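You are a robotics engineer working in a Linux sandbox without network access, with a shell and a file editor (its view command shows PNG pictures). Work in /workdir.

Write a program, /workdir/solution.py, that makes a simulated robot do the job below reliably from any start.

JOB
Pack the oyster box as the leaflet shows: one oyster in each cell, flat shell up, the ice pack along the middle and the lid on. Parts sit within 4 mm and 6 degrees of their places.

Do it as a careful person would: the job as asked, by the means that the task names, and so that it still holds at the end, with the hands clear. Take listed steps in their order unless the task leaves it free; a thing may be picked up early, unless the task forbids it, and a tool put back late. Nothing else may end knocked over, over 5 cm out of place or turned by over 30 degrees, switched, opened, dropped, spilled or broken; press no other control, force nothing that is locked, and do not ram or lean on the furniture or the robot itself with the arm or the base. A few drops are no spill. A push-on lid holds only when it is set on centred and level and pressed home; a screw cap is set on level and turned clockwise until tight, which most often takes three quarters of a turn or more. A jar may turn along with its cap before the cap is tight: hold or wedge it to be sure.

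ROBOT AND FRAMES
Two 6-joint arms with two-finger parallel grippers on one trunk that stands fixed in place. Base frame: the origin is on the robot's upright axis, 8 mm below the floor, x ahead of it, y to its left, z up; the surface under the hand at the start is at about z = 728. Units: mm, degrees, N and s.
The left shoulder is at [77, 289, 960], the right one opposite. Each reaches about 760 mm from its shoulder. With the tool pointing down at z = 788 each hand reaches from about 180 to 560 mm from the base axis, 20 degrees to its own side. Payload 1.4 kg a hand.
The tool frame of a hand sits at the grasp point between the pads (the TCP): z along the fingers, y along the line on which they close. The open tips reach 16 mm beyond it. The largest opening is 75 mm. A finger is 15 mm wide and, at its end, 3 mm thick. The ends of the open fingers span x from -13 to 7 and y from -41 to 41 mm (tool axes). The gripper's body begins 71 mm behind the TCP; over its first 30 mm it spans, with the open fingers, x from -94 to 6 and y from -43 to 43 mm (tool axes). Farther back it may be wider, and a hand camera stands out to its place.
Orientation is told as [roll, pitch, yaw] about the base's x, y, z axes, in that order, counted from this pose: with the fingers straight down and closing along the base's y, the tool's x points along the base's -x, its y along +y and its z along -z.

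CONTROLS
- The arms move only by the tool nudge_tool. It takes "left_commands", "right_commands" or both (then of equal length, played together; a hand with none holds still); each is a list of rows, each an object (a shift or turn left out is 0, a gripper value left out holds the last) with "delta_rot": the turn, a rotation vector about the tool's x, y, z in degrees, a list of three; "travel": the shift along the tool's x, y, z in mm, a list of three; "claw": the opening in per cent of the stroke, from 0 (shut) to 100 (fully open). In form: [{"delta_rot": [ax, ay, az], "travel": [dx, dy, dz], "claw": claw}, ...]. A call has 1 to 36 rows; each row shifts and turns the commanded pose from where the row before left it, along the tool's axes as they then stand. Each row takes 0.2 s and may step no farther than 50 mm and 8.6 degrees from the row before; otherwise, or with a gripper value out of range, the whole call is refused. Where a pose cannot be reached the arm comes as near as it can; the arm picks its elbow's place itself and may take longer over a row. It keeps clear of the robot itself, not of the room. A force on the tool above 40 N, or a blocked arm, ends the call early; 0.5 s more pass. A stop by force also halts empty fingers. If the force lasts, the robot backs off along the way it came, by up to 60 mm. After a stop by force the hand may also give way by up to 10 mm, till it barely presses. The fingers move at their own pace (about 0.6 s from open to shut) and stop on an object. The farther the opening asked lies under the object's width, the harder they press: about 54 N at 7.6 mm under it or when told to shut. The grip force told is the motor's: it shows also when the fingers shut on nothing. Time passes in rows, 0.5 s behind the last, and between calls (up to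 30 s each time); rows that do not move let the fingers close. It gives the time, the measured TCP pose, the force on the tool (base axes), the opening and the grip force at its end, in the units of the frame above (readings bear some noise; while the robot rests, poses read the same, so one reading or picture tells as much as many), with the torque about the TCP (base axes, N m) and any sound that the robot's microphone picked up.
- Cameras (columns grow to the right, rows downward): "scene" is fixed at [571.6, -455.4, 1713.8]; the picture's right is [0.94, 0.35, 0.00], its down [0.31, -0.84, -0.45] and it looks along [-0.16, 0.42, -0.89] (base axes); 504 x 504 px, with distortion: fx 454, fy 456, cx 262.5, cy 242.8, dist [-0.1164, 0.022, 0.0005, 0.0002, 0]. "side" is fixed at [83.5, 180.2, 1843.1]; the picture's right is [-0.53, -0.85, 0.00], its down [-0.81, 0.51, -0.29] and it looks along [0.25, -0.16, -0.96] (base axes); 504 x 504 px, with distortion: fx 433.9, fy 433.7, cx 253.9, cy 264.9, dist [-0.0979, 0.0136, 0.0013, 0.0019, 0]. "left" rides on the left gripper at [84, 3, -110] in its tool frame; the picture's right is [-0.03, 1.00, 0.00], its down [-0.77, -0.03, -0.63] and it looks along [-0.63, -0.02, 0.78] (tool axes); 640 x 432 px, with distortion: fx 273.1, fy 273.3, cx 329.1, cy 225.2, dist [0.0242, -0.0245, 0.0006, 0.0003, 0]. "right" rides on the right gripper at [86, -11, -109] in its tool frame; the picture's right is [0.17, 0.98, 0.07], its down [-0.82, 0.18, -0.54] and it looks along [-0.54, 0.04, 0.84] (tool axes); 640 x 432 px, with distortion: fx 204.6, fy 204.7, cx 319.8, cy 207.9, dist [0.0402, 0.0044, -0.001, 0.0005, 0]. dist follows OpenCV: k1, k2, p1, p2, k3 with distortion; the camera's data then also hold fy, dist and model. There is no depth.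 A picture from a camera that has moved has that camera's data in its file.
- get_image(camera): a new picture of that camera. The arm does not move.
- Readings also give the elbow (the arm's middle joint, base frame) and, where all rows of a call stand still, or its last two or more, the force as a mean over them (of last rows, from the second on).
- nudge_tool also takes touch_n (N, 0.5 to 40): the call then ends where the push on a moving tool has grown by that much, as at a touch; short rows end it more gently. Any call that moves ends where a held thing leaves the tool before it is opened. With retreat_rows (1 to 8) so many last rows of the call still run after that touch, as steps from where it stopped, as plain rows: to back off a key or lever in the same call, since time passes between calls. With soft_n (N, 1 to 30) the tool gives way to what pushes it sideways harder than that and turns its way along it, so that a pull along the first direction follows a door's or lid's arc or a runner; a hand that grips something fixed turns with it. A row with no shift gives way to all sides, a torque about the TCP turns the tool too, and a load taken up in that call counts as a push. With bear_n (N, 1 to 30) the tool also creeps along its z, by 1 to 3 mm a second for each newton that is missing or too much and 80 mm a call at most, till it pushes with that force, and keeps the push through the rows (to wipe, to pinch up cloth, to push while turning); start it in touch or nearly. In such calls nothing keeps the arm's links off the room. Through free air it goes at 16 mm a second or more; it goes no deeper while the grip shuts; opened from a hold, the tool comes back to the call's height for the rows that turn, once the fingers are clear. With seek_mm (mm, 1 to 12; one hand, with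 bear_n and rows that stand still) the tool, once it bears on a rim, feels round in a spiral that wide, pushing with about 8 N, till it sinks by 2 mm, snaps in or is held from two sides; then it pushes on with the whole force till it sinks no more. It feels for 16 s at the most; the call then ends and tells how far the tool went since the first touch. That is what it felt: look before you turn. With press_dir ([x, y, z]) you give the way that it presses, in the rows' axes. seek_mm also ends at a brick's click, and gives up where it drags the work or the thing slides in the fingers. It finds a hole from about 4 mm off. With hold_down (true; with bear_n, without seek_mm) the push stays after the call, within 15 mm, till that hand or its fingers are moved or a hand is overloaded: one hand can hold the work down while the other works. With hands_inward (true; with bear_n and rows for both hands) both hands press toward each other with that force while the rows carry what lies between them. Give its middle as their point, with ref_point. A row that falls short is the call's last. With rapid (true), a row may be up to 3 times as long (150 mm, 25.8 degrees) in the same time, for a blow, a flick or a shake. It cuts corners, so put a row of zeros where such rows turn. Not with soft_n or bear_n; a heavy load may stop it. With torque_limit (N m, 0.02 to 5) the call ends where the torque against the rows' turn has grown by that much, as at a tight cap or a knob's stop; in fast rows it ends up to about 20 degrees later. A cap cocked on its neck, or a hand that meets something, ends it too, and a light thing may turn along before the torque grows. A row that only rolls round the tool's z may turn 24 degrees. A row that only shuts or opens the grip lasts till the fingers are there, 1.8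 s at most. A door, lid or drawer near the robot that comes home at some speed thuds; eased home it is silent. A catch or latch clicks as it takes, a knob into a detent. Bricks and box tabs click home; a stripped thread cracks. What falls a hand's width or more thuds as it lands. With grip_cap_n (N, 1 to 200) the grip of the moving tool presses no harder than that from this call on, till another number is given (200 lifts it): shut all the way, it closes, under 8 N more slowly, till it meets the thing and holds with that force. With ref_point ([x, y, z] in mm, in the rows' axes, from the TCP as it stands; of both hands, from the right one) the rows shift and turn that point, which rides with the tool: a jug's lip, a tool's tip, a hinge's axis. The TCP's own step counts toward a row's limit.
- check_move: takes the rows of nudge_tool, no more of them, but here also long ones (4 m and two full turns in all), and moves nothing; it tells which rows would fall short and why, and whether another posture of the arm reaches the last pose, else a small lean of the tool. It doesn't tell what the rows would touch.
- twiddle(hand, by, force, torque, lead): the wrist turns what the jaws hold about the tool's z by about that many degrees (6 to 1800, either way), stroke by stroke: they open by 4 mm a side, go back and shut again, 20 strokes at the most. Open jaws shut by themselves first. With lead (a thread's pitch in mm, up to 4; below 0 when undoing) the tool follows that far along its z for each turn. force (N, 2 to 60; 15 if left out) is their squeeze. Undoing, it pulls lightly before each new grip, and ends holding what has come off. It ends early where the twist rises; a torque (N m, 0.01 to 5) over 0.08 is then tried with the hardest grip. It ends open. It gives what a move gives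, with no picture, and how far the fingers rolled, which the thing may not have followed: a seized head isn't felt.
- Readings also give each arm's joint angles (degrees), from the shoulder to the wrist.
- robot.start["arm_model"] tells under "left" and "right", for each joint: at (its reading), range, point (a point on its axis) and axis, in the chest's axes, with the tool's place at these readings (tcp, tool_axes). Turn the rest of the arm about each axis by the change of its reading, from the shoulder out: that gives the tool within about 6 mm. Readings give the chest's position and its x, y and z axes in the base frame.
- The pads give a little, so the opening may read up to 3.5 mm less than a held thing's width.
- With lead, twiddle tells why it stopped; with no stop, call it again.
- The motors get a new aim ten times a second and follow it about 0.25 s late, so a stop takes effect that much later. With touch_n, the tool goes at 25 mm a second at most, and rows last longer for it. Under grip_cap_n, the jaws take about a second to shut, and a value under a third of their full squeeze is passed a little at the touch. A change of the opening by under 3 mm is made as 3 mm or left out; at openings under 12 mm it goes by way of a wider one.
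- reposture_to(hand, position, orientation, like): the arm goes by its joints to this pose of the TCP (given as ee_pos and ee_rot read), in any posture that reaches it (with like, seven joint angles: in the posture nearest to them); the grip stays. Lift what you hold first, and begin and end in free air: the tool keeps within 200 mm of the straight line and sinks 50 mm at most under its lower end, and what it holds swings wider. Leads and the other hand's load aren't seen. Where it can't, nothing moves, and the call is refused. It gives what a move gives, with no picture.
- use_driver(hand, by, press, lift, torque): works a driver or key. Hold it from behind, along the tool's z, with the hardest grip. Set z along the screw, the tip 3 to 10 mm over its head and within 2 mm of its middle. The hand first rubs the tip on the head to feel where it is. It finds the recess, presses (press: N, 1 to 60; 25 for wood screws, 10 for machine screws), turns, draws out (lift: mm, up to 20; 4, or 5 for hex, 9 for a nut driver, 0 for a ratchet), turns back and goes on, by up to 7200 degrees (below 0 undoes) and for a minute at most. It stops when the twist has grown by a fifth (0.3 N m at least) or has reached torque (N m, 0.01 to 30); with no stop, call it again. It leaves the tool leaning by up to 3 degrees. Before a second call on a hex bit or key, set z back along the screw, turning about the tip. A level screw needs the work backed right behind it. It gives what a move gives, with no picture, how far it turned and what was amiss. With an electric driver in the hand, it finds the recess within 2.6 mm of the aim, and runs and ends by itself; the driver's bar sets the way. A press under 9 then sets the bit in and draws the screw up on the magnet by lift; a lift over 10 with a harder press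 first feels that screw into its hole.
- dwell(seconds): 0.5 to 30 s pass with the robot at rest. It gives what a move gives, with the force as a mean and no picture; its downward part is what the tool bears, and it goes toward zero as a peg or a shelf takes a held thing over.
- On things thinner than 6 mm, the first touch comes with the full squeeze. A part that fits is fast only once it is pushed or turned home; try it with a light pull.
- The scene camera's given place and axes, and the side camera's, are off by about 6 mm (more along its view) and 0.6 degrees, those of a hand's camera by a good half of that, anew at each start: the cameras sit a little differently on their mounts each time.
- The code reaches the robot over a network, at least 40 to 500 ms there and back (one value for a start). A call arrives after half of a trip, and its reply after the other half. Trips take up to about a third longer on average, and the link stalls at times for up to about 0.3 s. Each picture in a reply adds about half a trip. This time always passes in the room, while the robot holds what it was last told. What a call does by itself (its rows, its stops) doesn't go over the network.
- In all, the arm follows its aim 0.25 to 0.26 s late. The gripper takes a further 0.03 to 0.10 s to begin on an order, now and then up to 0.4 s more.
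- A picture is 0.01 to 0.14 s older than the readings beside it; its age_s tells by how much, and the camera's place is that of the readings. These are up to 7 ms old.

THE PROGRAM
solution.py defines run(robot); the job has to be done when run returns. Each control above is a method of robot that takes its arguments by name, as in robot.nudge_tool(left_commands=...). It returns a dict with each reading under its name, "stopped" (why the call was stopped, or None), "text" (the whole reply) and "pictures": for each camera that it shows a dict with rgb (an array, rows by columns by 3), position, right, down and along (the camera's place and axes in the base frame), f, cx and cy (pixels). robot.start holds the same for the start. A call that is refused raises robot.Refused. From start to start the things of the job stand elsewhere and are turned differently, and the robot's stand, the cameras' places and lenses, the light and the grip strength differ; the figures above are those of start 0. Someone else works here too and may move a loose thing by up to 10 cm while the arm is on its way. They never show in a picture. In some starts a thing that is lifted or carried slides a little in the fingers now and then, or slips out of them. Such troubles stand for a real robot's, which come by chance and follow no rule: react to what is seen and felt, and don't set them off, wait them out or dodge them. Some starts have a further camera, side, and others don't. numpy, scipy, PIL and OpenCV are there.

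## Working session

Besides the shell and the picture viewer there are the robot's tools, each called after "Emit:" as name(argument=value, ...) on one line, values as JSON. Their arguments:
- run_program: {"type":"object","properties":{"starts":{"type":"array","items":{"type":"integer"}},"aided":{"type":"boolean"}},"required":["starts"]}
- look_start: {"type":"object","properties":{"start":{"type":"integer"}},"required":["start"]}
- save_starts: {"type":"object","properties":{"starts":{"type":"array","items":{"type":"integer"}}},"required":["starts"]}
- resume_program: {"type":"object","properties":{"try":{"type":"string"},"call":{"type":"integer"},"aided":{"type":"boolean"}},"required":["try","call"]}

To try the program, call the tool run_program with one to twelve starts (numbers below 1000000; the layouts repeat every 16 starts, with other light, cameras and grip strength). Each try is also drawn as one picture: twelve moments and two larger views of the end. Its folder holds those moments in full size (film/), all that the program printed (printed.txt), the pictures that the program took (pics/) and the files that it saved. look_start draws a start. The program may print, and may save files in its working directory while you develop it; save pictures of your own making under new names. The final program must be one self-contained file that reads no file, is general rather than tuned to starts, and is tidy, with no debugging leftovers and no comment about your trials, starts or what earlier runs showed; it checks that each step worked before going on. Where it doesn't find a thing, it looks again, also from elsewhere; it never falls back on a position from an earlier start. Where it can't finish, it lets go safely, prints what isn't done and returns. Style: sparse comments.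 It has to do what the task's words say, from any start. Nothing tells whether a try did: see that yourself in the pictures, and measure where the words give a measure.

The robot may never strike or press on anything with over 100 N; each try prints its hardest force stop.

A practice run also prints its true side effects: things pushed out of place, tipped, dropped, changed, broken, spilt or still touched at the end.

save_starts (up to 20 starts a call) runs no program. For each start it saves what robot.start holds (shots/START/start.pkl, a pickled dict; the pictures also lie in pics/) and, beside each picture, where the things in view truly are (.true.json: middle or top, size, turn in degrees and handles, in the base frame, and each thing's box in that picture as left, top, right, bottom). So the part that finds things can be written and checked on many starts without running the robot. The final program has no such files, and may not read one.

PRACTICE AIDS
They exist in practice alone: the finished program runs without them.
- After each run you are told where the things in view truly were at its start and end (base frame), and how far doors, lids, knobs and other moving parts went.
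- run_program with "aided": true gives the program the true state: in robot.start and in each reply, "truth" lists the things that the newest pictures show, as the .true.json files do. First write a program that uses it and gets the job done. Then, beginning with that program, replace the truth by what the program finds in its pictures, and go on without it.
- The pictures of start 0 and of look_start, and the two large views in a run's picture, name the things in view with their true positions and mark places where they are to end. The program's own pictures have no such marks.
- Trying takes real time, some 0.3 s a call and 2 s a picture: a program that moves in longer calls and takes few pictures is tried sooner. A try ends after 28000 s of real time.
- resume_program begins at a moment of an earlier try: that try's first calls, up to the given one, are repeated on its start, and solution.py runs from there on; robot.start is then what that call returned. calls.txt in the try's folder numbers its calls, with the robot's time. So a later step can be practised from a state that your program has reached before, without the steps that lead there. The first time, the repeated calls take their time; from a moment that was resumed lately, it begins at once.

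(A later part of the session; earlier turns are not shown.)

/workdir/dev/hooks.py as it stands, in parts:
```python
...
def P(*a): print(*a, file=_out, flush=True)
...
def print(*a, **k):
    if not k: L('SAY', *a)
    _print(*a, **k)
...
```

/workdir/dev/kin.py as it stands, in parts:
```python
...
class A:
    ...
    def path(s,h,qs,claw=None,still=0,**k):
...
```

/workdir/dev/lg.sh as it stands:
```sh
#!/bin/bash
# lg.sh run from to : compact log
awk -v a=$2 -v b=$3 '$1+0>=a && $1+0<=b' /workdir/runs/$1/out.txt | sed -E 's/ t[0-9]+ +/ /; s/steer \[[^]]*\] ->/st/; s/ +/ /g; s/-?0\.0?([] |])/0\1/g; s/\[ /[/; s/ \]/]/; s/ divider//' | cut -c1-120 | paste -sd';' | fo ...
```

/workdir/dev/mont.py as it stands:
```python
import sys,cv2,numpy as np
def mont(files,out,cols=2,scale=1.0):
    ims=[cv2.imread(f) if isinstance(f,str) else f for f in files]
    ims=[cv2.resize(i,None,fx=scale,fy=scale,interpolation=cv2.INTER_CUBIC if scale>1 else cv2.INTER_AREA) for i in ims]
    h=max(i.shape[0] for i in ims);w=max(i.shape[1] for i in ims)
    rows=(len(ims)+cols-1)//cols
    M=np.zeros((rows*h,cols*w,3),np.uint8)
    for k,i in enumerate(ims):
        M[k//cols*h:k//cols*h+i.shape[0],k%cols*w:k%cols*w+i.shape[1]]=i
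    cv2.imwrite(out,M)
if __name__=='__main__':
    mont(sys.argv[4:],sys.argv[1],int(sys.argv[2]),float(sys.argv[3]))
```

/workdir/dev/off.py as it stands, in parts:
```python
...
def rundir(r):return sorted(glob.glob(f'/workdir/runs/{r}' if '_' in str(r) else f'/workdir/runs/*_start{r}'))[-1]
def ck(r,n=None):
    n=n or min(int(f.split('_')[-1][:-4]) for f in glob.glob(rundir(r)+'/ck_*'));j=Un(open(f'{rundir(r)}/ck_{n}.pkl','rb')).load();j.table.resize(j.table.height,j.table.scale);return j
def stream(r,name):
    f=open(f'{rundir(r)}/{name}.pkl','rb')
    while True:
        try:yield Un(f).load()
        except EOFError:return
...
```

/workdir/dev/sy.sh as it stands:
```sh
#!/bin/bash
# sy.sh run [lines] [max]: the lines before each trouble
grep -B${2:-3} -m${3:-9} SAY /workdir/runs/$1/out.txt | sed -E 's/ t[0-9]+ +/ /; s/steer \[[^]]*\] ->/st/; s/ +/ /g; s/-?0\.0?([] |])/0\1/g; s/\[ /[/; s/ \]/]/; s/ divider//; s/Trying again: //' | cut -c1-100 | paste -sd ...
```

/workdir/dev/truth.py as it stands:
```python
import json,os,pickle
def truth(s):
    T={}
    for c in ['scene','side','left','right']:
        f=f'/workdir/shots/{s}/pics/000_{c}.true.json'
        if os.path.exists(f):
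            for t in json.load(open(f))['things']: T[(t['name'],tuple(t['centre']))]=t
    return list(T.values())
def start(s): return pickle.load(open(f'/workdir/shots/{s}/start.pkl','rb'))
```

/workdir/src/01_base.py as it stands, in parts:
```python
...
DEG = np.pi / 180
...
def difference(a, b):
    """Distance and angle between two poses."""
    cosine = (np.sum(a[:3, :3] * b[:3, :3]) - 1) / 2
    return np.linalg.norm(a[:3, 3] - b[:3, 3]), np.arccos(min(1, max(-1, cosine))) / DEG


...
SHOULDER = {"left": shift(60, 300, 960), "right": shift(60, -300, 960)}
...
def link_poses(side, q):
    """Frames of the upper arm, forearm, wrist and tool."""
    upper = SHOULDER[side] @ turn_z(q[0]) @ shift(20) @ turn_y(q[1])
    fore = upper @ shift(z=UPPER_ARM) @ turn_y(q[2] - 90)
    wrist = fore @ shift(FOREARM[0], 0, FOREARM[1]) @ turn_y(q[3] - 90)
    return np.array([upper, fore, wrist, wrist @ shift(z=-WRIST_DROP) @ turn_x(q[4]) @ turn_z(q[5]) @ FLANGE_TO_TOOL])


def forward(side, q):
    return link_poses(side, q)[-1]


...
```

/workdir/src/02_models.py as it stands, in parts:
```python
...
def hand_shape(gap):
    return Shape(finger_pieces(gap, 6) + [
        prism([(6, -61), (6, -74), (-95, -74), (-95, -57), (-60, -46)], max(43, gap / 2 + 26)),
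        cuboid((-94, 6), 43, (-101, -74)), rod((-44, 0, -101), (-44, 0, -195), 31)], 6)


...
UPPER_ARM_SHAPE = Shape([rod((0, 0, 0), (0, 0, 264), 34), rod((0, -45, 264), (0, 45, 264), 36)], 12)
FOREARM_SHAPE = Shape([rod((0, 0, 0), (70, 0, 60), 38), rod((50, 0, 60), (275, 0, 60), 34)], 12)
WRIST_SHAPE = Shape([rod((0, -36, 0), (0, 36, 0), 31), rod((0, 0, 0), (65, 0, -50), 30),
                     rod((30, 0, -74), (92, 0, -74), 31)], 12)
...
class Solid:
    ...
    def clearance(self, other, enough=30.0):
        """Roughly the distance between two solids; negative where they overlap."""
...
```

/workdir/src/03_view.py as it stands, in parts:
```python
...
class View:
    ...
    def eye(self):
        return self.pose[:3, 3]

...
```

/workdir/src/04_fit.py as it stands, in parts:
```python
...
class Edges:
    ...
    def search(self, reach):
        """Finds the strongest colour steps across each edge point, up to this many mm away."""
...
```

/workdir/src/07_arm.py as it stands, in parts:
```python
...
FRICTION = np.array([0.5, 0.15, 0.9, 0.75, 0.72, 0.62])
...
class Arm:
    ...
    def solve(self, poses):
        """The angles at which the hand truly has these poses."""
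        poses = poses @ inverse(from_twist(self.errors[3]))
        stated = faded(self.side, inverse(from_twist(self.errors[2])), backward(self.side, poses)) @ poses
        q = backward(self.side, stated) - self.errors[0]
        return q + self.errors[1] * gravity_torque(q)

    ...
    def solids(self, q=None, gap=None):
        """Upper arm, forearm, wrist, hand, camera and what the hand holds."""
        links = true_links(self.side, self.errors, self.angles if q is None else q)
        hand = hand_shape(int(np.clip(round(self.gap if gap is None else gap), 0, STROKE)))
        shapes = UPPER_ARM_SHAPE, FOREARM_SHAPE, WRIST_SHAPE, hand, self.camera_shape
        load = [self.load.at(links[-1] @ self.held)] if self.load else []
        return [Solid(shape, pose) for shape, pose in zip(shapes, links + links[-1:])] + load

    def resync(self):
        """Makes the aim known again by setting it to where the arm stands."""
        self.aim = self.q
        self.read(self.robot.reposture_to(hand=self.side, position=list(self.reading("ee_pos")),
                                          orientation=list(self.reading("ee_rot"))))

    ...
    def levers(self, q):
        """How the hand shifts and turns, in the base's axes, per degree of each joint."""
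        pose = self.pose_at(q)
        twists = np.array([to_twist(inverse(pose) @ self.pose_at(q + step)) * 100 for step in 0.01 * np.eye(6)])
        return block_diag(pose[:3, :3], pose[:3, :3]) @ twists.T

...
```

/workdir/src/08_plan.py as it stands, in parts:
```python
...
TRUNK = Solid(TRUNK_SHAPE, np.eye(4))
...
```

```bash
cd /workdir/dev && tail -22 ../runs/022_start42/out.txt | cut -c1-150; ./sy.sh 022_start44 6; echo; ./sy.sh 022_start54 6; grep GRIP ../runs/022_start44/out.txt | sed -E 's/ t[0-9]+ +GRIP//; s/ +/ /g' | cut -c1-70 | paste -sd';'
```

```text
154 t475 PUT short divider
157 t486  align#23 short divider 0.97 94 [-0.1  0.1 -0.4  0.2 -0.1 -0.1]
157 t486  align#24 short divider 0.96 96 [-1.9 -0.1 -1.6  0.1  0.8 -0.1]
158 t489  steer [0.7 2.0 8.6|-0.1 0.1 -0.3] -> [-5.3 0.7 -7.6|-0.6 0.7 0.0]
159 t491  steer [-5.3 0.7 -0.6|-0.6 0.7 0.0] -> [-1.4 -0.5 0.1|-0.6 0.2 -0.1]
159 t491  height 14.1
160 t491  align#25 short divider 0.97 94 [-0.2 -0.1  0.2 -0.   0.4 -0.1]
160 t491  align#26 short divider 0.97 96 [-1.9 -0.  -0.1 -0.   0.9 -0.1]
161 t493  steer [-0.5 -0.4 2.7|-0.3 0.0 -0.1] -> [-0.3 0.2 0.6|0.1 -0.0 -0.2]
162 t496  steer [-0.3 0.2 12.6|0.1 -0.0 -0.2] -> [1.5 -0.5 11.3|0.5 -0.5 0.4]
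164 t500  press [-0.  -0.  -2.5] moved [-0.8 -1.3 -5.5|-0.4 1.1 0.0]
164 t500  height 5.8
165 t500  align#27 short divider 0.96 94 [-0.1  0.1  0.3 -0.1  0.3  0.1]
165 t500  align#28 short divider 0.96 94 [-0.5  0.1  0.9 -0.   0.   0. ]
165 t500  RELEASE [ 1.2  0.7  6.2 -0.8  0.1  0.6]
166 t503   gap 27.7 -> 27.9 F 0
167 t506   steer [-0.3 0.1 -22.0|0.0 0.0 0.0] -> [2.0 -1.3 3.3|-0.0 0.0 -0.0]
168 t508   steer [2.2 -1.4 -16.7|-0.0 0.0 -0.0] -> [1.1 -0.6 0.1|0.2 0.1 -0.1]
169 t509   gap 75.0 -> 74.7 F 0
170 t509  align#29 short divider 0.99 166 [-0.1 -0.3  0.1  0.2  0.  -0. ]
172 t519 END ['short divider', 'oyster', 'ice pack', 'lid']
141 align#22 short 0.94 203 [0 -0.1 -0.1 0 0 0];142 st [0.2 -1.0 -0.2|0.4 -0.2 -0.3];143 wiggled [-0.6 0 6.0|0 0.2 -0.8];145 align#23 box 0.96 1000 [-1.9 1.5 -1.1 0.1 -0.1 -0.1];145 align#24 short 0.94 185 [2.1 0.1 0.3 0 -3.4 -0.3];145 align#25 short 0.94 185 [0.1 0 0 0 0 0];145 SAY one end of the short caught on something.
654 gap 0 -> 51.7 F 55;655 st [-0.2 -0.2 -8.1|-0.3 -0.1 -0.1];655 PUT ice pack;661 align#270 box 0.91 1296 [0.3 -1. -1. -0.1 0.4 -0.1];661 align#271 ice pack 0.69 133 [-1.7 1.2 -0.2 1.4 -0.4 0.4];661 align#272 ice pack 0.67 135 [-1.8 1.1 -0.3 0.8 -0.4 0.4];661 SAY the ice pack is not in the fingers as it was.

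121 st [2.6 1.4 9.8|0.6 -0.6 0.3];122 st [1.9 0.4 3.3|0.2 -0.3 0];123 st [-4.2 -1.5 -4.8|-0.4 0.8 0];124 st [5.6 1.2 4.5|0.3 -1.2 0];125 st [-4.4 -0.8 -4.4|0 0.9 0];126 st [8.8 2.6 7.9|0.6 -1.8 0.1];127 SAY the left hand came down on something.
316 ck;316 MISFIT 0.42 oyster [1.6 0.4 -0.2 -0.1 -0.1 -0.1];316 MISFIT 0.44 oyster [-1.4 -0.9 -0.4 0 0.1 0.5];316 GRIP left oyster [252. -217. 721.] x-7 p-25 r4 to [519. 106. 716.];318 align#95 oyster 1.91 100 [0.6 1.1 0.1 0 0 0.3];319 TEXT left hand out of reach, approached as far as the arm can: row 3 (row 3: the arm would meet ;320 SAY the left arm was stopped: it fell short.
330 ck;330 MISFIT 0.42 oyster [1.6 0.4 -0.2 -0.1 -0.1 -0.1];330 MISFIT 0.44 oyster [-1.4 -0.9 -0.4 0 0.1 0.5];330 GRIP left oyster [252. -214. 721.] x-7 p-25 r4 to [517. 107. 716.];332 align#96 oyster 1.89 100 [4.1 0.4 0 0 0 -0.4];333 TEXT left hand out of reach, approached as far as the arm can: row 3 (row 3: the arm would meet ;334 SAY the left arm was stopped: it fell short.
345 ck;345 MISFIT 0.42 oyster [1.6 0.4 -0.2 -0.1 -0.1 -0.1];345 MISFIT 0.44 oyster [-1.4 -0.9 -0.4 0 0.1 0.5];345 GRIP left oyster [253. -216. 721.] x-7 p-25 r4 to [517. 106. 716.];347 align#97 oyster 1.88 100 [2.7 0.2 0.1 0 0 -0.1];348 TEXT left hand out of reach, approached as far as the arm can: row 3 (row 3: the arm would meet ;349 SAY the left arm was stopped: it fell short.
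513 MISFIT 0.42 oyster [1.6 0.4 -0.2 -0.1 -0.1 -0.1];513 MISFIT 0.40 oyster [-1.5 0.4 -0.4 0.1 0.2 -1.2];513 MISFIT 0.62 oyster [2.4 -0.4 -0.2 -0.1 -0.1 -0.4];513 MISFIT 0.68 oyster [-2.7 0 -0.4 0 0.3 0.1];513 GRIP left oyster [368. -126. 721.] x-7 p-10 r-4 to [503. 201. 716.];515 align#174 oyster 0.47 67 [-3. -2.8 0 0 0 3.1];515 SAY the oyster is not where it was.
554 st [0.2 0.6 -0.4|-0.1 0.1 0.1];555 align#185 oyster 1.90 100 [1.1 -0.9 0.1 0 0 0.2];556 st [-0.1 2.5 -4.1|0.5 0.4 -0.1];557 st [0.1 0.8 -1.0|0 0.5 -0.1];558 gap 0 -> 46.5 F 54;559 TEXT stopped in row 8 (left hand): the held thing left the tool; the commanded pose is now the m;560 SAY the left arm was stopped: stopped in row 8 (left hand): the held thing left the tool; the co
701 st [-0.2 -0.8 -1.0|-0.3 0 0];702 st [-0.2 -0.7 -1.0|-0.2 0 -0.1];703 st [0.1 0.4 -1.1|0.1 0 0.1];704 wiggled [0.5 1.8 9.2|-0.1 -0.1 0.2];706 press [0 0 -28.] moved [-0.1 -1.1 -0.2|-0.1 0.1 -0.2];706 height 5.0;706 SAY the lid caught on something.
80 left long divider [461. 589. 736.] x0 p-10 r0 to [350. 247. 734.];117 left short divider [501. 583. 736.] x21 p-15 r0 to [349. 290. 733.;185 left short divider [533. 569. 736.] x21 p-15 r0 to [342. 212. 731.;221 left oyster [432. -8. 738.] x-8 p-10 r4 to [383. 334. 733.];244 left oyster [ 348. -134. 738.] x-8 p-15 r0 to [388. 257. 733.];280 left oyster [391. 255. 733.] x-8 p-5 r0 to [388. 256. 733.];307 right oyster [ 355. -210. 738.] x-8 p0 r0 to [ 340. -120. 738.];334 left oyster [ 343. -118. 738.] x-8 p5 r4 to [285. 329. 733.];377 left oyster [288. 329. 733.] x-8 p5 r0 to [420. -20. 738.];405 left oyster [422. -22. 738.] x-8 p5 r8 to [284. 332. 733.];439 left oyster [288. 336. 733.] x-8 p5 r8 to [284. 334. 733.];474 right oyster [340. -41. 738.] x-8 p0 r0 to [320. -20. 738.];499 left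 oyster [321. -20. 738.] x-8 p5 r0 to [289. 256. 733.];536 right oyster [471. -75. 738.] x-8 p-5 r0 to [320. -20. 738.];559 left oyster [320. -20. 738.] x-8 p0 r-4 to [392. 183. 733.];583 right oyster [ 471. -174. 738.] x-8 p-5 r0 to [320. -20. 738.];606 left oyster [320. -19. 738.] x-8 p5 r-4 to [294. 176. 733.];644 right ice pack [ 621. -183. 728.] x-21 p-35 r-8 to [339. 256. 771.;705 left ice pack [342. 254. 771.] x0 p0 r0 to [338. 255. 772.];735 left lid [235. 553. 728.] x0 p0 r0 to [340. 257. 786.]
```

```bash
cd /workdir/dev && grep -B12 -A22 Traceback ../runs/022_start42/out.txt | cut -c1-150 | grep -v '\^\^' | tail -32; ./lg.sh 022_start44 244 306; echo;  ./lg.sh 022_start44 340 376
```

```text
140 t435  GRIP left short divider [576. 237. 730.] x21 p0 r0 to [416.  49. 727.]
143 t448   align#21 short divider 0.98 170 [-0.2 -0.6  0.   0.   0.  -0.2]
144 t451   steer [0.1 -1.3 21.1|-0.0 0.1 0.4] -> [-0.5 -0.3 -0.9|0.4 -0.1 -0.1]
145 t451   align#22 short divider 0.99 347 [-0.4  0.1  0.1  0.   0.   0.1]
146 t454   steer [-0.8 0.1 21.5|0.3 -0.0 -0.1] -> [1.6 -1.1 0.6|0.3 -0.2 -0.2]
147 t456   steer [1.6 -1.1 0.6|0.3 -0.2 -0.2] -> [-0.1 -0.8 3.4|0.4 -0.7 -0.2]
148 t457   steer [-0.1 -0.8 3.4|0.4 -0.7 -0.2] -> [-0.8 0.0 2.6|1.0 -0.1 0.3]
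149 t459   steer [-0.8 0.0 2.6|1.0 -0.1 0.3] -> [-0.3 0.1 1.8|0.1 0.0 -0.0]
150 t460   gap 0.0 -> 2.7 F 60
151 t463  steer [-0.0 0.0 -29.9|0.1 -0.1 -0.0] -> [1.0 0.5 1.7|0.1 -0.0 -0.0]
151 t463  PUT short divider
154 t475    TEXT right hand out of reach, approached as far as the arm can: row 18 (row 18: the arm would meet the other arm; short by 25.0 mm and 4.0
Traceback (most recent call last):
  File "solution.py", line 2189, in run
    if step[0] in job.left_to_do:job.pack(*step)
  File "solution.py", line 2046, in pack
    self.persist(lambda: self.advance(parts, slots), 7 + 3 * len(parts))
  File "solution.py", line 2026, in persist
    if not step():
  File "solution.py", line 2046, in <lambda>
    self.persist(lambda: self.advance(parts, slots), 7 + 3 * len(parts))
  File "solution.py", line 2118, in g
    try: r = f(*a, **k)
  File "solution.py", line 1967, in advance
    self.put(self.errand)
  File "solution.py", line 2118, in g
    try: r = f(*a, **k)
  File "solution.py", line 1927, in put
244 align#63 box 0.95 678 [1.6 -0.1 -0.7 -0.4 0 0];244 align#64 oyster 1.83 100 [-0.8 -1. -0.3 -0.1 0.2 -0.1];244 ck;244 MISFIT 0.21 oyster [-0.8 0.2 -0.3 -0.1 0.2 0];244 GRIP left oyster [348. -134. 738.] x-8 p-15 r0 to [388. 257. 733.];246 align#65 oyster 1.89 100 [1.3 0.5 0.1 0 0 0.8];247 st [-0.8 1.2 -1.2|0.1 0 0];248 align#66 oyster 1.89 100 [-0.1 0 0.1 0 0 -0.1];249 st [-0.8 0.6 0.5|0.2 -0.2 -0.1];250 gap 0 -> 47.9 F 52;251 st [0.8 0.9 -0.1|0.2 -0.3 0.1];251 PUT oyster;253 align#67 box 0.94 667 [-0.5 0.4 -1. -0.4 -0.1 0.1];253 align#68 oyster 1.79 100 [0.7 0.2 0.6 0.1 0.1 0.5];253 align#69 oyster 1.79 100 [-0.3 0 0.2 0.1 0.1 0];253 lean [0 3.] 3.0;254 st [-1.9 -0.6 -1.1|0.5 0 -0.1];255 st [-0.2 -0.5 -0.1|-0.1 0.3 0];255 height 13.9;256 align#70 box 0.95 633 [0 -0.8 -2.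 -0.3 -0.6 0.3];256 align#71 oyster 1.79 100 [-0.5 0.1 0.2 0.2 0.4 -0.1];256 align#72 oyster 1.79 100 [-1.1 0.1 0.5 0.1 0.6 0.1];257 st [1.3 -0.9 2.2|-0.1 -0.1 0];258 st [-0.6 -0.4 1.8|0 0.3 -0.1];259 st [1.9 0.4 2.3|0.2 -0.3 0.1];260 st [1.0 0.8 1.3|0 -0.2 0.2];262 press [0 0 -2.5] moved [-0.8 0.4 -0.5|-0.1 0.2 0];262 height 0.9;263 align#73 box 0.94 590 [1.1 0 -1.8 -0.3 -0.4 0.2];263 align#74 oyster 1.74 100 [-0.8 0 0.9 0 -0.6 -0.2];263 align#75 oyster 1.75 100 [0.2 0 0 0 -0.4 0];264 st [1.9 -0.8 1.2|0.2 -0.4 -0.1];266 press [0 0 -2.5] moved [-0.4 -1.5 0|-0.1 0.1 -0.2];266 height 1.1;267 align#76 box 0.94 597 [-1.2 -0.1 -1.7 -0.3 -0.5 -0.2];267 align#77 oyster 1.74 100 [0.1 0 0.4 -0.1 -1.1 -0.2];267 align#78 oyster 1.75 100 [2. -0.2 -1.1 -0.1 -1.1 0];268 st [2.2 0.6 1.5|0.5 -0.3 0];270 press [0 0 -2.5] moved [0 -0.3 -0.3|-0.1 0 0];270 height 1.2;271 align#79 box 0.94 596 [0.5 -0.2 -2.3 -0.3 -0.4 0.1];271 align#80 oyster 1.79 100 [0.1 0.1 0.2 0.1 -0.7 0.2];271 align#81 oyster 1.79 100 [1.8 0 -0.8 0.1 -1.4 0.1];272 st [3.6 -0.7 2.0|0.4 -0.6 -0.3];274 press [0 0 -2.5] moved [-0.5 -1.2 0.1|-0.2 0.1 0];274 height 2.1;275 align#82 box 0.94 599 [-0.1 0.2 -2.2 -0.3 -0.4 0];275 align#83 oyster 1.77 100 [0.1 0.1 0.4 -0.1 -1.1 -0.5];275 align#84 oyster 1.79 100 [2.8 -0.2 -1.5 0 -1.8 0];275 RELEASE [2.6 -1.4 1.6 0.1 1.5 -0.7];276 gap 55.1 -> 54.8 F 0;277 st [-0.2 0.5 0.7|0 0.2 0];278 st [0.8 0.2 0.1|0 0.2 0];279 gap 75.0 -> 75.0 F 0;280 align#85 box 0.95 750 [-0.8 0.6 -0.7 -0.3 0 -0.4];280 align#86 oyster 1.86 100 [1.1 0.1 -0.2 0 0.1 0.6];280 ck;280 MISFIT 0.96 oyster [3.6 -1.3 -0.2 0 0.1 -0.1];280 MISFIT 0.21 oyster [-0.8 0.2 -0.3 -0.1 0.2 0];280 GRIP left oyster [391. 255. 733.] x-8 p-5 r0 to [388. 256. 733.];282 align#87 oyster 1.87 100 [0.4 0.2 -0.1 0 0 -0.1];283 st [-0.2 -0.6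 0.1|0.3 0.1 -0.1];284 align#88 oyster 1.87 100 [0 -0.4 -0.1 0 0 0.1];285 st [0.7 -0.3 0|0.4 -0.1 -0.2];286 gap 0 -> 47.9 F 54;287 st [-1.6 0.6 0.5|0.4 -0.3 0.1];287 PUT oyster;289 align#89 box 0.94 656 [-0.1 -0.4 -0.7 -0.4 0 0];289 align#90 oyster 1.85 100 [0.9 0.3 -0.3 -0.1 0 0.4];289 align#91 oyster 1.85 100 [0.7 -0.1 -0.6 -0.1 -0.4 0];289 lean [0 0] 3.0;290 st [-0.6 -1.3 0.9|-0.1 0 -0.4];291 st [0.1 0.6 -0.2|0.4 0 0.1];291 height 13.8;292 align#92 box 0.94 646 [0.6 -0.5 -2. -0.3 -0.7 0.3];292 align#93 oyster 1.86 100 [0.2 0 -0.2 0 0 -0.2];292 align#94 oyster 1.86 100 [0.1 0 -0.1 0 -0.1 0];293 st [2.4 -1.4 0.9|-0.6 -0.7 -0.4];294 st [-1.1 0 -0.3|-0.1 0.2 -0.1];295 st [-1.6 0.1 1.3|0 0.7 0];297 press [0 0 -2.5] moved [0.8 1.1 -0.8|0.4 -0.1 0.2];297 height 0.5;298 align#95 box 0.93 614 [-0.7 0 -1.9 -0.3 -0.5 -0.1];298 align#96 oyster 1.84 100 [0.2 0.1 0.2 0 -0.5 0.1];298 align#97 oyster 1.85 100 [1.1 -0.1 -0.8 0 -0.8 0];299 st [0.1 0.2 0.6|-0.1 0 0.2];301 press [0 0 -2.5] moved [-0.1 0.1 -0.1|0.1 0 0.1];301 height 0.6;302 align#98 box 0.93 613 [0.2 -0.1 -2. -0.3 -0.5 0];302 align#99 oyster 1.87 100 [0.1 0 0 0.2 -0.2 0.1];302 align#100 oyster 1.87 100 [0.6 0 -0.5 0.1 -0.4 0];302 RELEASE [0.1 0.2 0.3 0.2 -0.2 0.5];303 gap 57.1 -> 57.8 F 0;304 st [-0.1 0.3 0|0 0 0];305 st [-1.1 0.6 -0.4|-0.1 0 0];306 gap 75.0 -> 74.8 F 0

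340 align#113 oyster 1.94 100 [-0.5 -0.2 0 0 0 0];341 st [1.0 -1.1 -1.5|-0.1 -0.4 -0.3];342 st [1.2 -2.2 3.8|-0.3 -0.5 0.2];343 st [0.3 0.4 3.0|0.3 -0.3 0.3];344 st [-0.2 1.8 -1.9|0.5 -0.1 0.1];345 st [0.5 -0.3 -2.3|0 -0.2 0];346 gap 0 -> 47.9 F 54;347 st [0 0.5 -0.1|0.1 -0.2 0];347 PUT oyster;350 align#114 box 0.96 605 [0.4 0.5 -1.4 0 0.4 0];350 align#115 oyster 1.87 100 [0.9 0.3 0.6 0.2 -0.1 0.5];350 align#116 oyster 1.87 100 [0.1 0.1 0 0.1 -0.2 0];350 lean [0 0] -2.6;351 st [-0.7 -0.3 -0.4|0.2 0.2 0.3];352 st [-0.7 -0.7 0.3|0.1 0.3 0.2];352 height 14.3;353 align#117 box 0.95 585 [0.4 -0.6 -1.7 0 0.5 0];353 align#118 oyster 1.87 100 [0.2 0.1 -0.1 0.3 -0.1 -0.2];353 align#119 oyster 1.87 100 [0.4 0 -0.3 0.1 -0.5 0];354 st [2.0 -0.3 -0.3|-0.1 -0.6 0];355 st [-0.4 -1.1 0.7|0 0 0];356 st [0.3 -1.4 2.2|0.1 0.2 -0.2];358 press [0 0 -2.5] moved [4.5 0.3 -1.2|-0.1 -1.1 0.2];358 height 1.0;359 align#120 box 0.95 587 [1.4 -0.1 -1.6 0 -0.3 0];359 align#121 oyster 1.83 100 [0 0 0.1 0.1 -0.2 -0.1];359 align#122 oyster 1.83 100 [0.4 0 -0.3 0 -0.5 0];360 st [4.9 -2.1 0|-0.6 -1.1 0];362 press [0 0 -2.5] moved [0.1 0.4 0|-0.1 -0.1 0.2];362 height -0.0;363 align#123 box 0.96 586 [0.7 -0.3 -1.7 0 -0.3 0.1];363 align#124 oyster 1.84 100 [0.1 0 0 0.1 0 0.1];363 align#125 oyster 1.84 100 [0.1 0 -0.1 0.1 0 0];364 st [3.0 -1.3 0.2|-0.6 -0.6 -0.3];366 press [0 0 -2.5] moved [1.8 -0.6 -0.4|0.1 -0.4 -0.2];366 height -0.2;367 align#126 box 0.95 589 [-0.3 0.6 -1.8 0.1 -0.3 -0.1];367 align#127 oyster 1.84 100 [-0.1 0 -0.1 0.1 0.2 0];367 align#128 oyster 1.84 100 [-0.1 0.1 0 0.1 0.3 -0.1];368 st [5.2 -1.9 0.1|-0.5 -1.0 -0.2];370 press [0 0 -2.5] moved [0.3 0.6 -0.1|0 0 0.1];370 height -0.0;371 align#129 box 0.95 586 [0.3 -0.4 -1.7 0 -0.2 0.1];371 align#130 oyster 1.83 100 [0 0.1 0 0.1 0.1 0.1];371 align#131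 oyster 1.83 100 [0 0 0 0.1 0 0];371 RELEASE [5.4 -2. -0.3 -0.4 -0.9 -0.1];372 gap 53.1 -> 48.9 F 0;373 gap 47.9 -> 48.1 F 53;374 st [0 0.2 -0.9|-0.6 -0.2 0.2];375 st [-1.0 -0.4 -0.8|-0.5 0.1 -0.2];376 TEXT heard: thud;376 gap 75.0 -> 75.0 F 0
```

```bash
cd /workdir/dev && grep -A60 Traceback ../runs/022_start42/out.txt | grep -i "refus" | cut -c1-300; grep -h -o "row [0-9]*: the arm would[^|]*" ../runs/022*/texts.txt; grep "^154 \|^153 " ../runs/022_start42/texts.txt | grep -o "[a-z]*_ee_pos[^|]*\|[a-z]*_ee_rot[^|]*\|[a-z]*_joint angles[^|]*"| paste -sd' '; grep "^319 " ../runs/022_start54/texts.txt | grep -o "[a-z]*_ee_pos[^|]*\|[a-z]*_ee_rot[^|]*\|[a-z]*_joint angles[^|]*"| paste -sd' '; grep -h -o "the arm would [a-z' ]*" ../runs/0*/texts.txt | sort | uniq -c
```

```text
Refused: it found no way there; nothing moved
row 18: the arm would meet the other arm; short by 25.0 mm and 4.0 degrees) 
row 4: the arm would meet the robot's body; short by 5.0 mm and 1.0 degrees) 
row 1: the arm would meet the robot's body; short by 4.0 mm and 1.0 degrees) 
row 3: the arm would meet the robot's body; short by 6.0 mm and 0.0 degrees) 
row 3: the arm would meet the robot's body; short by 4.0 mm and 0.0 degrees) 
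row 3: the arm would meet the robot's body; short by 4.0 mm and 0.0 degrees) 
left_ee_pos: [411.5, 30.2, 839.0]  left_ee_rot: [0.5, 1.1, -105.3]  left_joint angles: [43.0, 48.0, 0.0, 69.1, 62.9, 91.2, -62.3]  right_ee_pos: [341.0, -119.7, 959.2]  right_ee_rot: [1.9, -34.4, 16.9]  right_joint angles: [34.9, -7.2, 0.0, 119.8, 33.7, 98.2, 14.9] 
left_ee_pos: [246.4, -215.1, 790.8]  left_ee_rot: [5.1, -26.8, -110.4]  left_joint angles: [68.8, 57.0, 0.0, 64.6, 34.4, 76.6, -37.6]  right_ee_pos: [317.1, -481.4, 989.4]  right_ee_rot: [0.1, -9.6, -35.9]  right_joint angles: [-35.3, 10.1, 0.0, 90.5, 69.8, 90.0, 0.6] 
      1 the arm would meet the other arm
     19 the arm would meet the robot's body
```

```bash
cd /workdir/dev && export OMP_NUM_THREADS=1 OPENBLAS_NUM_THREADS=1 && cat > sc.py <<'EOF'
from off import *
import re
def Q(l,side):
    j=np.array(eval(re.search(side+r'_joint angles: (\[[^\]]*\])',l)[1]));s=1 if side=='left' else -1
    return (np.delete(j,2)-[0,0,0,0,90,0])*[-s,1,1,1,s,s]
def sol(a,q,gap=75):
    L=link_poses(a.side,q);return [Solid(s,p) for s,p in zip((UPPER_ARM_SHAPE,FOREARM_SHAPE,WRIST_SHAPE,hand_shape(gap),a.camera_shape),[*L,L[-1]])]
if __name__=='__main__':
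  for r in sorted(glob.glob('/workdir/runs/0[12]*')):
    if not os.path.exists(r+'/texts.txt'):continue
    k=0
    for l in open(r+'/texts.txt'):
        if 'would meet' in l and k<3:
            k+=1;j=ck(os.path.basename(r));side=re.search(r'(left|right) hand out of',l)[1];a=j.arms[side=='right'];b=j.arms[side!='right']
            A=sol(a,Q(l,a.side));B=sol(b,Q(l,b.side))
            print(r[-11:],l.split()[0],side,re.search(r'short by [\d.]+',l)[0],Q(l,side),'trunk',np.array([s.clearance(TRUNK,99) for s in A[1:]]).round())
            if 'other arm' in l:
                print(np.array([[s.clearance(o,99) for o in B] for s in A]).round())
                print(np.array([[s.clearance(o,99) for o in b.solids(Q(l,b.side))] for s in a.solids(Q(l,side))]).round())
EOF
python3 sc.py; ./lg.sh 022_start54 114 150
```

```text
018_start38 232 left short by 6.0 [-70.3  67.   41.6  55.6  -6.7 -37.1] trunk [99. 82.  5. 71.]
018_start38 310 left short by 7.0 [ -72.2   49.1   79.1   46.7    8.9 -108.7] trunk [87. 57.  4. 47.]
021_start44 178 left short by 7.0 [ -1.1  12.5 147.    2.7  -0.3   2.4] trunk [99. 99. 99.  2.]
021_start44 206 left short by 3.0 [ -1.1  11.1 147.5   3.4  -0.2   2.4] trunk [99. 99. 99. -1.]
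021_start44 234 left short by 3.0 [ -0.7  10.4 148.4   3.    0.    2.7] trunk [99. 99. 97. -4.]
022_start42 154 right short by 25.0 [ 34.9  -7.2 119.8  33.7  -8.2 -14.9] trunk [99. 99. 99. 87.]
[[99. 99. 99. 99. 99.]
 [99. 99. 99. 99. 99.]
 [99. 61. 39. 85. 99.]
 [99. 10.  9. 22. 61.]
 [99. 79. 74. 98. 99.]]
[[99. 99. 99. 99. 99.]
 [99. 99. 99. 99. 99.]
 [99. 63. 44. 86. 99.]
 [99. 17. 18. 25. 67.]
 [99. 81. 81. 99. 99.]]
022_start44 176 left short by 5.0 [ -2.1  13.  147.1   2.1   0.2   3.4] trunk [99. 99. 99.  2.]
022_start44 178 left short by 4.0 [ -2.2  13.  147.1   2.    0.2   3.4] trunk [99. 99. 99.  2.]
022_start54 319 left short by 6.0 [-68.8  57.   64.6  34.4 -13.4 -37.6] trunk [99. 83.  5. 73.]
022_start54 333 left short by 4.0 [-68.7  57.2  65.5  33.6 -13.1 -37.2] trunk [99. 82.  4. 74.]
022_start54 348 left short by 4.0 [-68.4  57.7  65.3  33.8 -13.5 -37.4] trunk [99. 78.  4. 76.]
114 st [-1.6 1.7 2.3|-0.1 -0.4 0.2];115 gap 75.0 -> 74.8 F 0;115 ck;115 MISFIT 0.00 long [0 0 0 0 0 0];115 ck;115 GRIP left short [575. 408. 718.] x-20 p-10 r-4 to [475. 147. 716.];118 align#15 short 0.99 162 [-1.2 0.5 0 0 0 -0.1];119 st [-2.8 -2.6 -3.8|0.3 1.0 -0.5];120 align#16 short 0.99 333 [1.9 0.3 0.9 0 0 0];121 st [2.6 1.4 9.8|0.6 -0.6 0.3];122 st [1.9 0.4 3.3|0.2 -0.3 0];123 st [-4.2 -1.5 -4.8|-0.4 0.8 0];124 st [5.6 1.2 4.5|0.3 -1.2 0];125 st [-4.4 -0.8 -4.4|0 0.9 0];126 st [8.8 2.6 7.9|0.6 -1.8 0.1];127 SAY Trying again: the left hand came down on something.;127 ck;127 RECOVER short;128 st [-1.5 0.6 -0.3|0 -0.1 0];132 SEARCH block [575. 408. 710] 0.87 890;132 LOCATED block [575. 408. 710];136 SEARCH short [574. 407. 719.] 0.94 395;136 LOCATED short [574. 407. 719.];136 ck;136 GRIP left short [574. 407. 719.] x20 p-15 r0 to [475. 147. 716.];138 align#17 short 0.99 174 [-2.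 1.6 0 0 0 -0.1];139 st [1.1 -0.6 1.4|0.9 -0.3 0.1];140 align#18 short 0.99 352 [0.1 -0.1 -0.3 0 0 0];141 st [-1.0 -0.5 0.6|1.0 0.2 0];142 gap 0 -> 2.8 F 55;143 st [1.0 -0.4 0.1|0.9 0 -0.1];143 PUT short;149 align#19 box 0.96 1104 [-0.3 -0.9 0 -0.1 0 -0.1];149 align#20 short 0.95 180 [0.5 0.3 -0.3 0.1 -0.6 0.3];149 align#21 short 0.95 180 [0 0 0 0 0 0];150 st [2.1 -0.5 -0.1|0.4 0 0.2]
```

```bash
cd /workdir/dev && export OMP_NUM_THREADS=1 OPENBLAS_NUM_THREADS=1 && cat > fo.py <<'EOF'
from off import *
r=sys.argv[1];a,b=map(int,sys.argv[2:4])
for n,side,q0,path,_,q1,fr,load in stream(r,'follow'):
    if a<=n<=b:print(n,side[0],path[-1][1:4].round(),'move',(path[-1]-q0).round(1),'over',((q1-path[-1])*np.sign(path[-1]-q0)).round(2),'fr',fr[:4])
EOF
python3 fo.py 022_start54 112 143 | sed -E 's/ +/ /g'; grep -h "^12[3-6] " ../runs/022_start54/texts.txt | cut -c1-420 | sed 's/right_.*//'
```

```text
113 l [46. 89. 41.] move [ 0. -2.6 -0.9 3.6 0. -0. ] over [-0. 0.32 -0.48 -0.34 -0.08 -0.06] fr [0.48 0.02 0.89 0.67]
114 l [40. 83. 52.] move [ 0. -5.6 -5.6 11.3 0.2 -0.1] over [ 0. 1.01 -1.14 -0.54 -0.04 -0.01] fr [ 0.48 -0.02 0.91 0.67]
116 r [10. 90. 70.] move [-70.6 -1.5 -22.7 57.5 -6.1 2.4] over [ 0.11 0.21 -0.48 -0.05 -0.13 0.1 ] fr [0.59 0.05 0.87 0.74]
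117 l [66. 44. 60.] move [ 36.6 27.3 -40.6 9.1 5.7 34.4] over [-0.01 -0.03 0.04 0.36 0.01 -0.04] fr [ 0.48 -0.01 0.92 0.65]
119 l [67. 47. 57.] move [ 0. 1.2 2.7 -3.9 0.5 -0.1] over [-0. 0.51 -0.21 -0.6 0. 0.26] fr [ 0.48 -0.04 0.89 0.68]
121 l [67. 46. 57.] move [ 0. -0.7 0. 0.1 -0.1 0.4] over [ 0. 0.67 -0. 0.29 -0.08 0.24] fr [ 0.48 -0.09 0.89 0.65]
122 l [67. 47. 57.] move [ 0. 0.7 0.9 -0.9 -0.3 -0.3] over [ 0. -0.05 -0.66 -0.34 0.07 -0.02] fr [ 0.48 -0.06 0.91 0.66]
123 l [69. 48. 54.] move [ 0. 2.3 1.4 -3.2 -0.2 0. ] over [ 0. 0.13 0.84 0.11 0.17 -0. ] fr [ 0.48 -0.1 0.88 0.67]
124 l [69. 48. 54.] move [ 0. 0. -0.8 -0. 0.1 -0. ] over [-0. -0. 0.74 0.27 0.03 -0. ] fr [ 0.48 -0.1 0.86 0.67]
125 l [69. 48. 54.] move [0. 0. 0.7 0.5 0.1 0. ] over [ 0. 0. 0.72 -0.04 0.11 0. ] fr [ 0.48 -0.1 0.85 0.65]
126 l [69. 48. 54.] move [ 0. 0. -0.7 -0.2 -0.2 -0. ] over [ 0. -0. 1.3 0.35 -0.01 -0.03] fr [ 0.48 -0.1 0.8 0.59]
128 l [68. 45. 56.] move [ 0. -1.2 -1.4 2.6 -0. 0. ] over [ 0. 0.66 -1.37 -0.84 -0.02 -0.08] fr [ 0.48 -0.1 0.8 0.59]
129 l [58. 58. 50.] move [ -3.9 -9.3 11.4 -5.6 -21.5 -39.2] over [ 0.09 0.55 1.05 0.86 -0.03 -0.12] fr [ 0.47 -0.1 0.8 0.57]
131 l [43. 84. 28.] move [-11.1 -14.7 25.5 -20.5 45.5 60.7] over [-0.24 -0.16 -0.59 -0.54 -0.49 -0.06] fr [ 0.49 -0.1 0.81 0.59]
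133 l [49. 71. 32.] move [ 12.2 6.9 -12.6 3. -39.8 -50.5] over [-0.02 -0.07 -0.48 -0.56 -0.18 0.12] fr [ 0.49 -0.11 0.81 0.61]
135 l [ 27. 114. 5.] move [ -3.5 -22.8 42.6 -25.7 35.4 2.8] over [ 0.09 0.03 0.48 0.27 -0.29 -0.21] fr [ 0.48 -0.11 0.79 0.61]
137 l [62. 51. 60.] move [ -0.2 35.6 -63.7 54.8 -12. 32.6] over [ 0.17 0.88 2.06 1.25 -0.04 0.06] fr [ 0.46 -0.1 0.77 0.6 ]
139 l [64. 52. 57.] move [ 0. 1.3 2.5 -3.8 0.8 -0. ] over [-0. -0.36 0.39 0.44 0.03 -0.15] fr [ 0.46 -0.09 0.78 0.58]
141 l [66. 53. 54.] move [ 0. 2.4 0.9 -2.9 0.2 -0. ] over [-0. -0.34 0.54 0.16 0.12 -0.05] fr [ 0.46 -0.08 0.77 0.59]
143 l [63. 51. 58.] move [ 0. -2.2 -2.6 4.8 -0.1 0. ] over [-0. -0.11 0.24 -0.04 -0.16 0.01] fr [ 0.46 -0.08 0.77 0.59]
123 nudge_tool {'left_commands': 9} real 1.9 time_s: 387.6 | left_ee_pos: [574.1, 425.5, 750.7] | left_ee_rot: [-4.6, -10.5, 78.2] | left_contact_force: [-4.3, -1.5, -1.2] | left_ft_torque: [-0.02, 0.0, 0.0] | left_finger_gap: 28.0 | left_gripper_force: 0.0 | left_joint angles: [-15.7, 69.0, 0.0, 48.6, 53.4, 97.1, 61.6] | left_elbow: [317.1, 371.9, 1055.1] | 
124 nudge_tool {'left_commands': 6} real 1.2 time_s: 389.7 | left_ee_pos: [583.4, 428.1, 759.8] | left_ee_rot: [-6.3, -11.5, 78.5] | left_contact_force: [-2.9, 0.0, 0.3] | left_ft_torque: [0.03, -0.07, 0.02] | left_finger_gap: 28.0 | left_gripper_force: 0.1 | left_joint angles: [-15.6, 68.9, 0.0, 46.7, 53.5, 97.3, 61.6] | left_elbow: [316.0, 372.1, 1055.0] | 
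125 nudge_tool {'left_commands': 6} real 1.3 time_s: 391.9 | left_ee_pos: [573.9, 426.1, 751.2] | left_ee_rot: [-4.4, -10.8, 78.2] | left_contact_force: [-4.8, -1.0, -2.1] | left_ft_torque: [-0.04, 0.01, 0.0] | left_finger_gap: 28.0 | left_gripper_force: 0.1 | left_joint angles: [-15.6, 68.9, 0.0, 48.5, 53.6, 97.5, 61.6] | left_elbow: [317.2, 372.1, 1054.9] | 
126 nudge_tool {'left_commands': 6} real 1.2 time_s: 394.0 | left_ee_pos: [586.6, 429.4, 763.1] | left_ee_rot: [-6.9, -11.9, 78.7] | left_contact_force: [6.5, 2.5, 0.9] | left_ft_torque: [0.03, -0.02, -0.02] | left_finger_gap: 28.0 | left_gripper_force: 0.0 | left_joint angles: [-15.6, 68.9, 0.0, 46.0, 53.5, 97.3, 61.6] | left_elbow: [316.0, 372.1, 1055.0] | 
```

```bash
cd /workdir/dev && export OMP_NUM_THREADS=1 OPENBLAS_NUM_THREADS=1 && cat > kf_data.py <<'EOF'
from off import *
import re
D=[]
for r in sorted(glob.glob('/workdir/runs/02[0-9]*')):
    r=os.path.basename(r);j=ck(r);fr={s:FRICTION.copy() for s in SHOULDER};acc={s:np.zeros(6) for s in SHOULDER}
    rs={s:[int(l.split()[0]) for l in open(rundir(r)+'/texts.txt') if 'reposture_to' in l[:20] and s in l[:45]] for s in SHOULDER};last={s:0 for s in SHOULDER}
    seq={s:[] for s in SHOULDER}
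    for n,side,q0,path,_,q1,f1,load in stream(r,'follow'):
        a=j.arms[side=='right'];P=np.array([q0,*path]);way=np.zeros(6)
        for b,q in zip(P,P[1:]):way=np.where(np.abs(q-b)>0.08/len(P),np.sign(q-b),way)
        reset=any(last[side]<k<n for k in rs[side]);last[side]=n
        if reset:acc[side]=np.zeros(6)
        free=not np.array_equal(f1,fr[side]);miss=(P[-1]-q1)
        J=a.levers(P[-1]);T=[forward(side,q) for q in P];dist=np.sum([difference(x,y) for x,y in zip(T,T[1:])],0)
        seq[side].append(dict(n=n,q=P[-1],q0=q0,way=way,miss=miss,fr=fr[side],acc=acc[side],free=free,reset=reset,J=J,dist=dist,load=load,rows=len(P)))
        if free:
            sway=np.linalg.inv(J)*np.repeat((1.0,0.17),3);dr,no=sway@sway.T,np.diag(np.where(way,0.09,1));m=miss*np.abs(way)
            w=np.linalg.solve(dr+no,m);w/=max(1,np.sqrt(m@w)/3);acc[side]=acc[side]+dr@w
        fr[side]=f1
    for s in seq:D.append((r,s,seq[s]))
pickle.dump(D,open('/tmp/kf.pkl','wb'))
for r,s,S in D:
    if r=='022_start54' and s=='left':
        for d in S[20:120:3]:print(d['n'],d['dist'].round(),(d['J']@d['acc']).round(1))
EOF
python3 kf_data.py
```

```text
87 [4. 1.] [ 2.1 -0.4  0.2 -0.2 -0.2  0. ]
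91 [352.  71.] [ 0.6 -1.4  0.  -0.3 -0.1  0. ]
98 [11.  0.] [ 1.4 -1.1  0.1 -0.4 -0.   0. ]
103 [2. 2.] [ 0.7 -0.9 -0.3 -0.4 -0.1  0.1]
113 [22.  0.] [ 0.7 -0.9 -0.3 -0.4 -0.1  0.1]
119 [22.  1.] [ 1.8 -0.1 -1.5 -0.3 -0.2  0. ]
123 [25.  0.] [ 1.6 -0.1 -2.7 -0.2 -0.4  0. ]
126 [6. 1.] [ 2.3  0.2 -2.7 -0.2 -0.4 -0. ]
131 [34. 68.] [ 2.5 -0.3 -1.6 -0.3 -0.1 -0.1]
137 [101.  36.] [ 1.7 -0.5 -1.8 -0.1 -0.   0. ]
143 [30.  0.] [ 0.8 -0.4 -2.2 -0.2 -0.1  0. ]
151 [2. 0.] [ 0.1 -0.9 -1.6 -0.4 -0.1  0.1]
154 [13.  6.] [-0.1 -0.8 -1.4 -0.4 -0.1  0.1]
161 [28.  3.] [-0.3 -0.8 -1.3 -0.4 -0.1  0.1]
171 [257.  34.] [ 0.4 -0.7 -1.6 -0.3 -0.3  0.1]
176 [22.  0.] [ 1.1 -0.6 -1.8 -0.3 -0.1  0.1]
185 [6. 6.] [ 1.1 -2.  -1.3 -0.2  0.   0.1]
188 [13.  6.] [ 1.4 -2.8 -0.9 -0.2  0.1  0.2]
193 [42. 10.] [ 1.5 -2.8 -1.  -0.2  0.1  0.1]
203 [65.  0.] [ 1.5 -2.7 -0.6 -0.2  0.1  0.2]
290 [19.  1.] [ 0.2 -1.4 -0.9 -0.2  0.2  0.1]
294 [3. 1.] [-0.  -1.1 -0.5 -0.3  0.3  0. ]
298 [392.  57.] [ 1.6 -1.4 -0.  -0.4  0.   0.1]
303 [3. 2.] [ 2.  -1.9 -0.1 -0.4  0.   0.1]
313 [22.  0.] [ 2.  -2.  -0.  -0.4  0.   0.1]
321 [477.  87.] [0. 0. 0. 0. 0. 0.]
331 [211. 110.] [ 0.1 -1.1 -0.6 -0.   0.1 -0. ]
344 [723. 109.] [-0.1 -0.7  0.7  0.   0.   0.1]
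352 [384.  74.] [ 0.5  0.1 -1.1  0.1 -0.1  0.1]
389 [4. 1.] [-0.2 -1.5 -1.3  0.1 -0.2  0.1]
392 [4. 1.] [ 0.1 -1.4 -1.3 -0.1 -0.1  0. ]
396 [412.  18.] [ 1.6 -1.3 -1.3 -0.  -0.1  0.1]
401 [0. 0.] [ 1.2 -1.  -1.3 -0.  -0.3  0. ]
404 [14.  0.] [ 1.3 -0.9 -1.3 -0.  -0.3 -0. ]
```

```bash
cd /workdir/dev && export OMP_NUM_THREADS=1 OPENBLAS_NUM_THREADS=1 && cat > kf.py <<'EOF'
from off import *
from scipy.optimize import minimize
D=pickle.load(open('/tmp/kf.pkl','rb'))
for r,s,S in D:
    A=np.zeros(6)
    for k,d in enumerate(S):
        p=forward(s,d['q'])[:3,3]-(400,0,800);X=np.eye(6);X[:3,3:]=np.array([[0,-p[2],p[1]],[p[2],0,-p[0]],[-p[1],p[0],0]])*DEG
        if d['reset']:A=np.zeros(6)
        d['X']=X;d['H']=np.linalg.inv(X@d['J']);d['y']=d['miss']+d['H']@A+d['way']*d['fr']
        if k+1<len(S) and not S[k+1]['reset']:A=A+X@d['J']@(S[k+1]['acc']-d['acc'])
def run(x,rep=False):
    e=np.exp(x);nll=0;E=[]
    for r,s,S in D:
        z=np.r_[np.zeros(6),FRICTION];P=np.diag(np.r_[[1]*3,[.03]*3,[e[4]**2]*6])
        for d in S:
            if d['reset']:z[:6]=0;P[:6]=0;P[:,:6]=0;P[:6,:6]=d['X']@np.diag(np.repeat([e[12],e[13]],3)**2)@d['X'].T
            P[:6,:6]+=d['X']@np.diag(np.repeat(e[:2]**2+e[2:4]**2*d['dist'][0]/100,3))@d['X'].T;P[6:,6:]+=np.eye(6)*e[5]**2*d['dist'][0]/100
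            if not d['free']:continue
            m=d['way']!=0;H=np.c_[d['H'],np.diag(d['way'])][m];inn=d['y'][m]-H@z
            Sx=H@P@H.T+np.diag(e[6:12][m]**2);w=np.linalg.solve(Sx,inn);c=inn@w
            nll+=.5*np.linalg.slogdet(Sx)[1]+(5+m.sum())/2*np.log(1+c/5)
            k=1/max(1,np.sqrt(c)/3);z=z+k*P@H.T@w;P=P-P@H.T@np.linalg.solve(Sx,H@P)
            if rep and d['dist'][0]<30:
                f=np.zeros(6);f[m]=inn;o=d['miss']*m;E.append((f,o,d['J']@f,d['J']@o))
    if rep:E=np.array(E);print(len(E),'rms new/old joints, new/old cart\n',np.sqrt((E**2).mean(0)),'\nmedian\n',np.median(np.abs(E),0))
    return nll
x=np.log([.15,.03,.1,.02,.15,.02,.15,.2,.25,.2,.1,.1,.5,.1]);t=time.time();print(run(x,1),time.time()-t)
D0=D;D=D[::3]
x=minimize(run,x,method='L-BFGS-B',options=dict(maxiter=18,eps=1e-3)).x;D=D0;np.set_printoptions(precision=3);print(np.exp(x),run(x,1))
EOF
timeout 550 python3 kf.py
```

```text
1820 rms new/old joints, new/old cart
 [[0.06 0.28 0.41 0.37 0.17 0.15]
 [0.07 0.3  0.44 0.38 0.17 0.15]
 [1.42 0.97 1.98 0.23 0.34 0.15]
 [1.43 0.99 2.05 0.24 0.34 0.15]] 
median
 [[0.   0.13 0.1  0.19 0.1  0.08]
 [0.   0.13 0.11 0.2  0.1  0.08]
 [0.77 0.48 0.74 0.12 0.17 0.09]
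 [0.75 0.47 0.69 0.12 0.17 0.09]]
-15640.262145713123 0.20801281929016113
1820 rms new/old joints, new/old cart
 [[0.062 0.282 0.415 0.372 0.165 0.145]
 [0.071 0.298 0.444 0.385 0.166 0.15 ]
 [1.476 0.978 1.98  0.231 0.346 0.146]
 [1.426 0.995 2.051 0.243 0.339 0.152]] 
median
 [[0.    0.123 0.108 0.192 0.09  0.076]
 [0.    0.135 0.11  0.205 0.096 0.082]
 [0.786 0.491 0.669 0.111 0.165 0.083]
 [0.753 0.47  0.688 0.119 0.165 0.088]]
[0.263 0.012 0.055 0.01  0.061 0.007 0.085 0.169 0.208 0.199 0.14  0.111 0.116 0.013] -16676.719058030652
```

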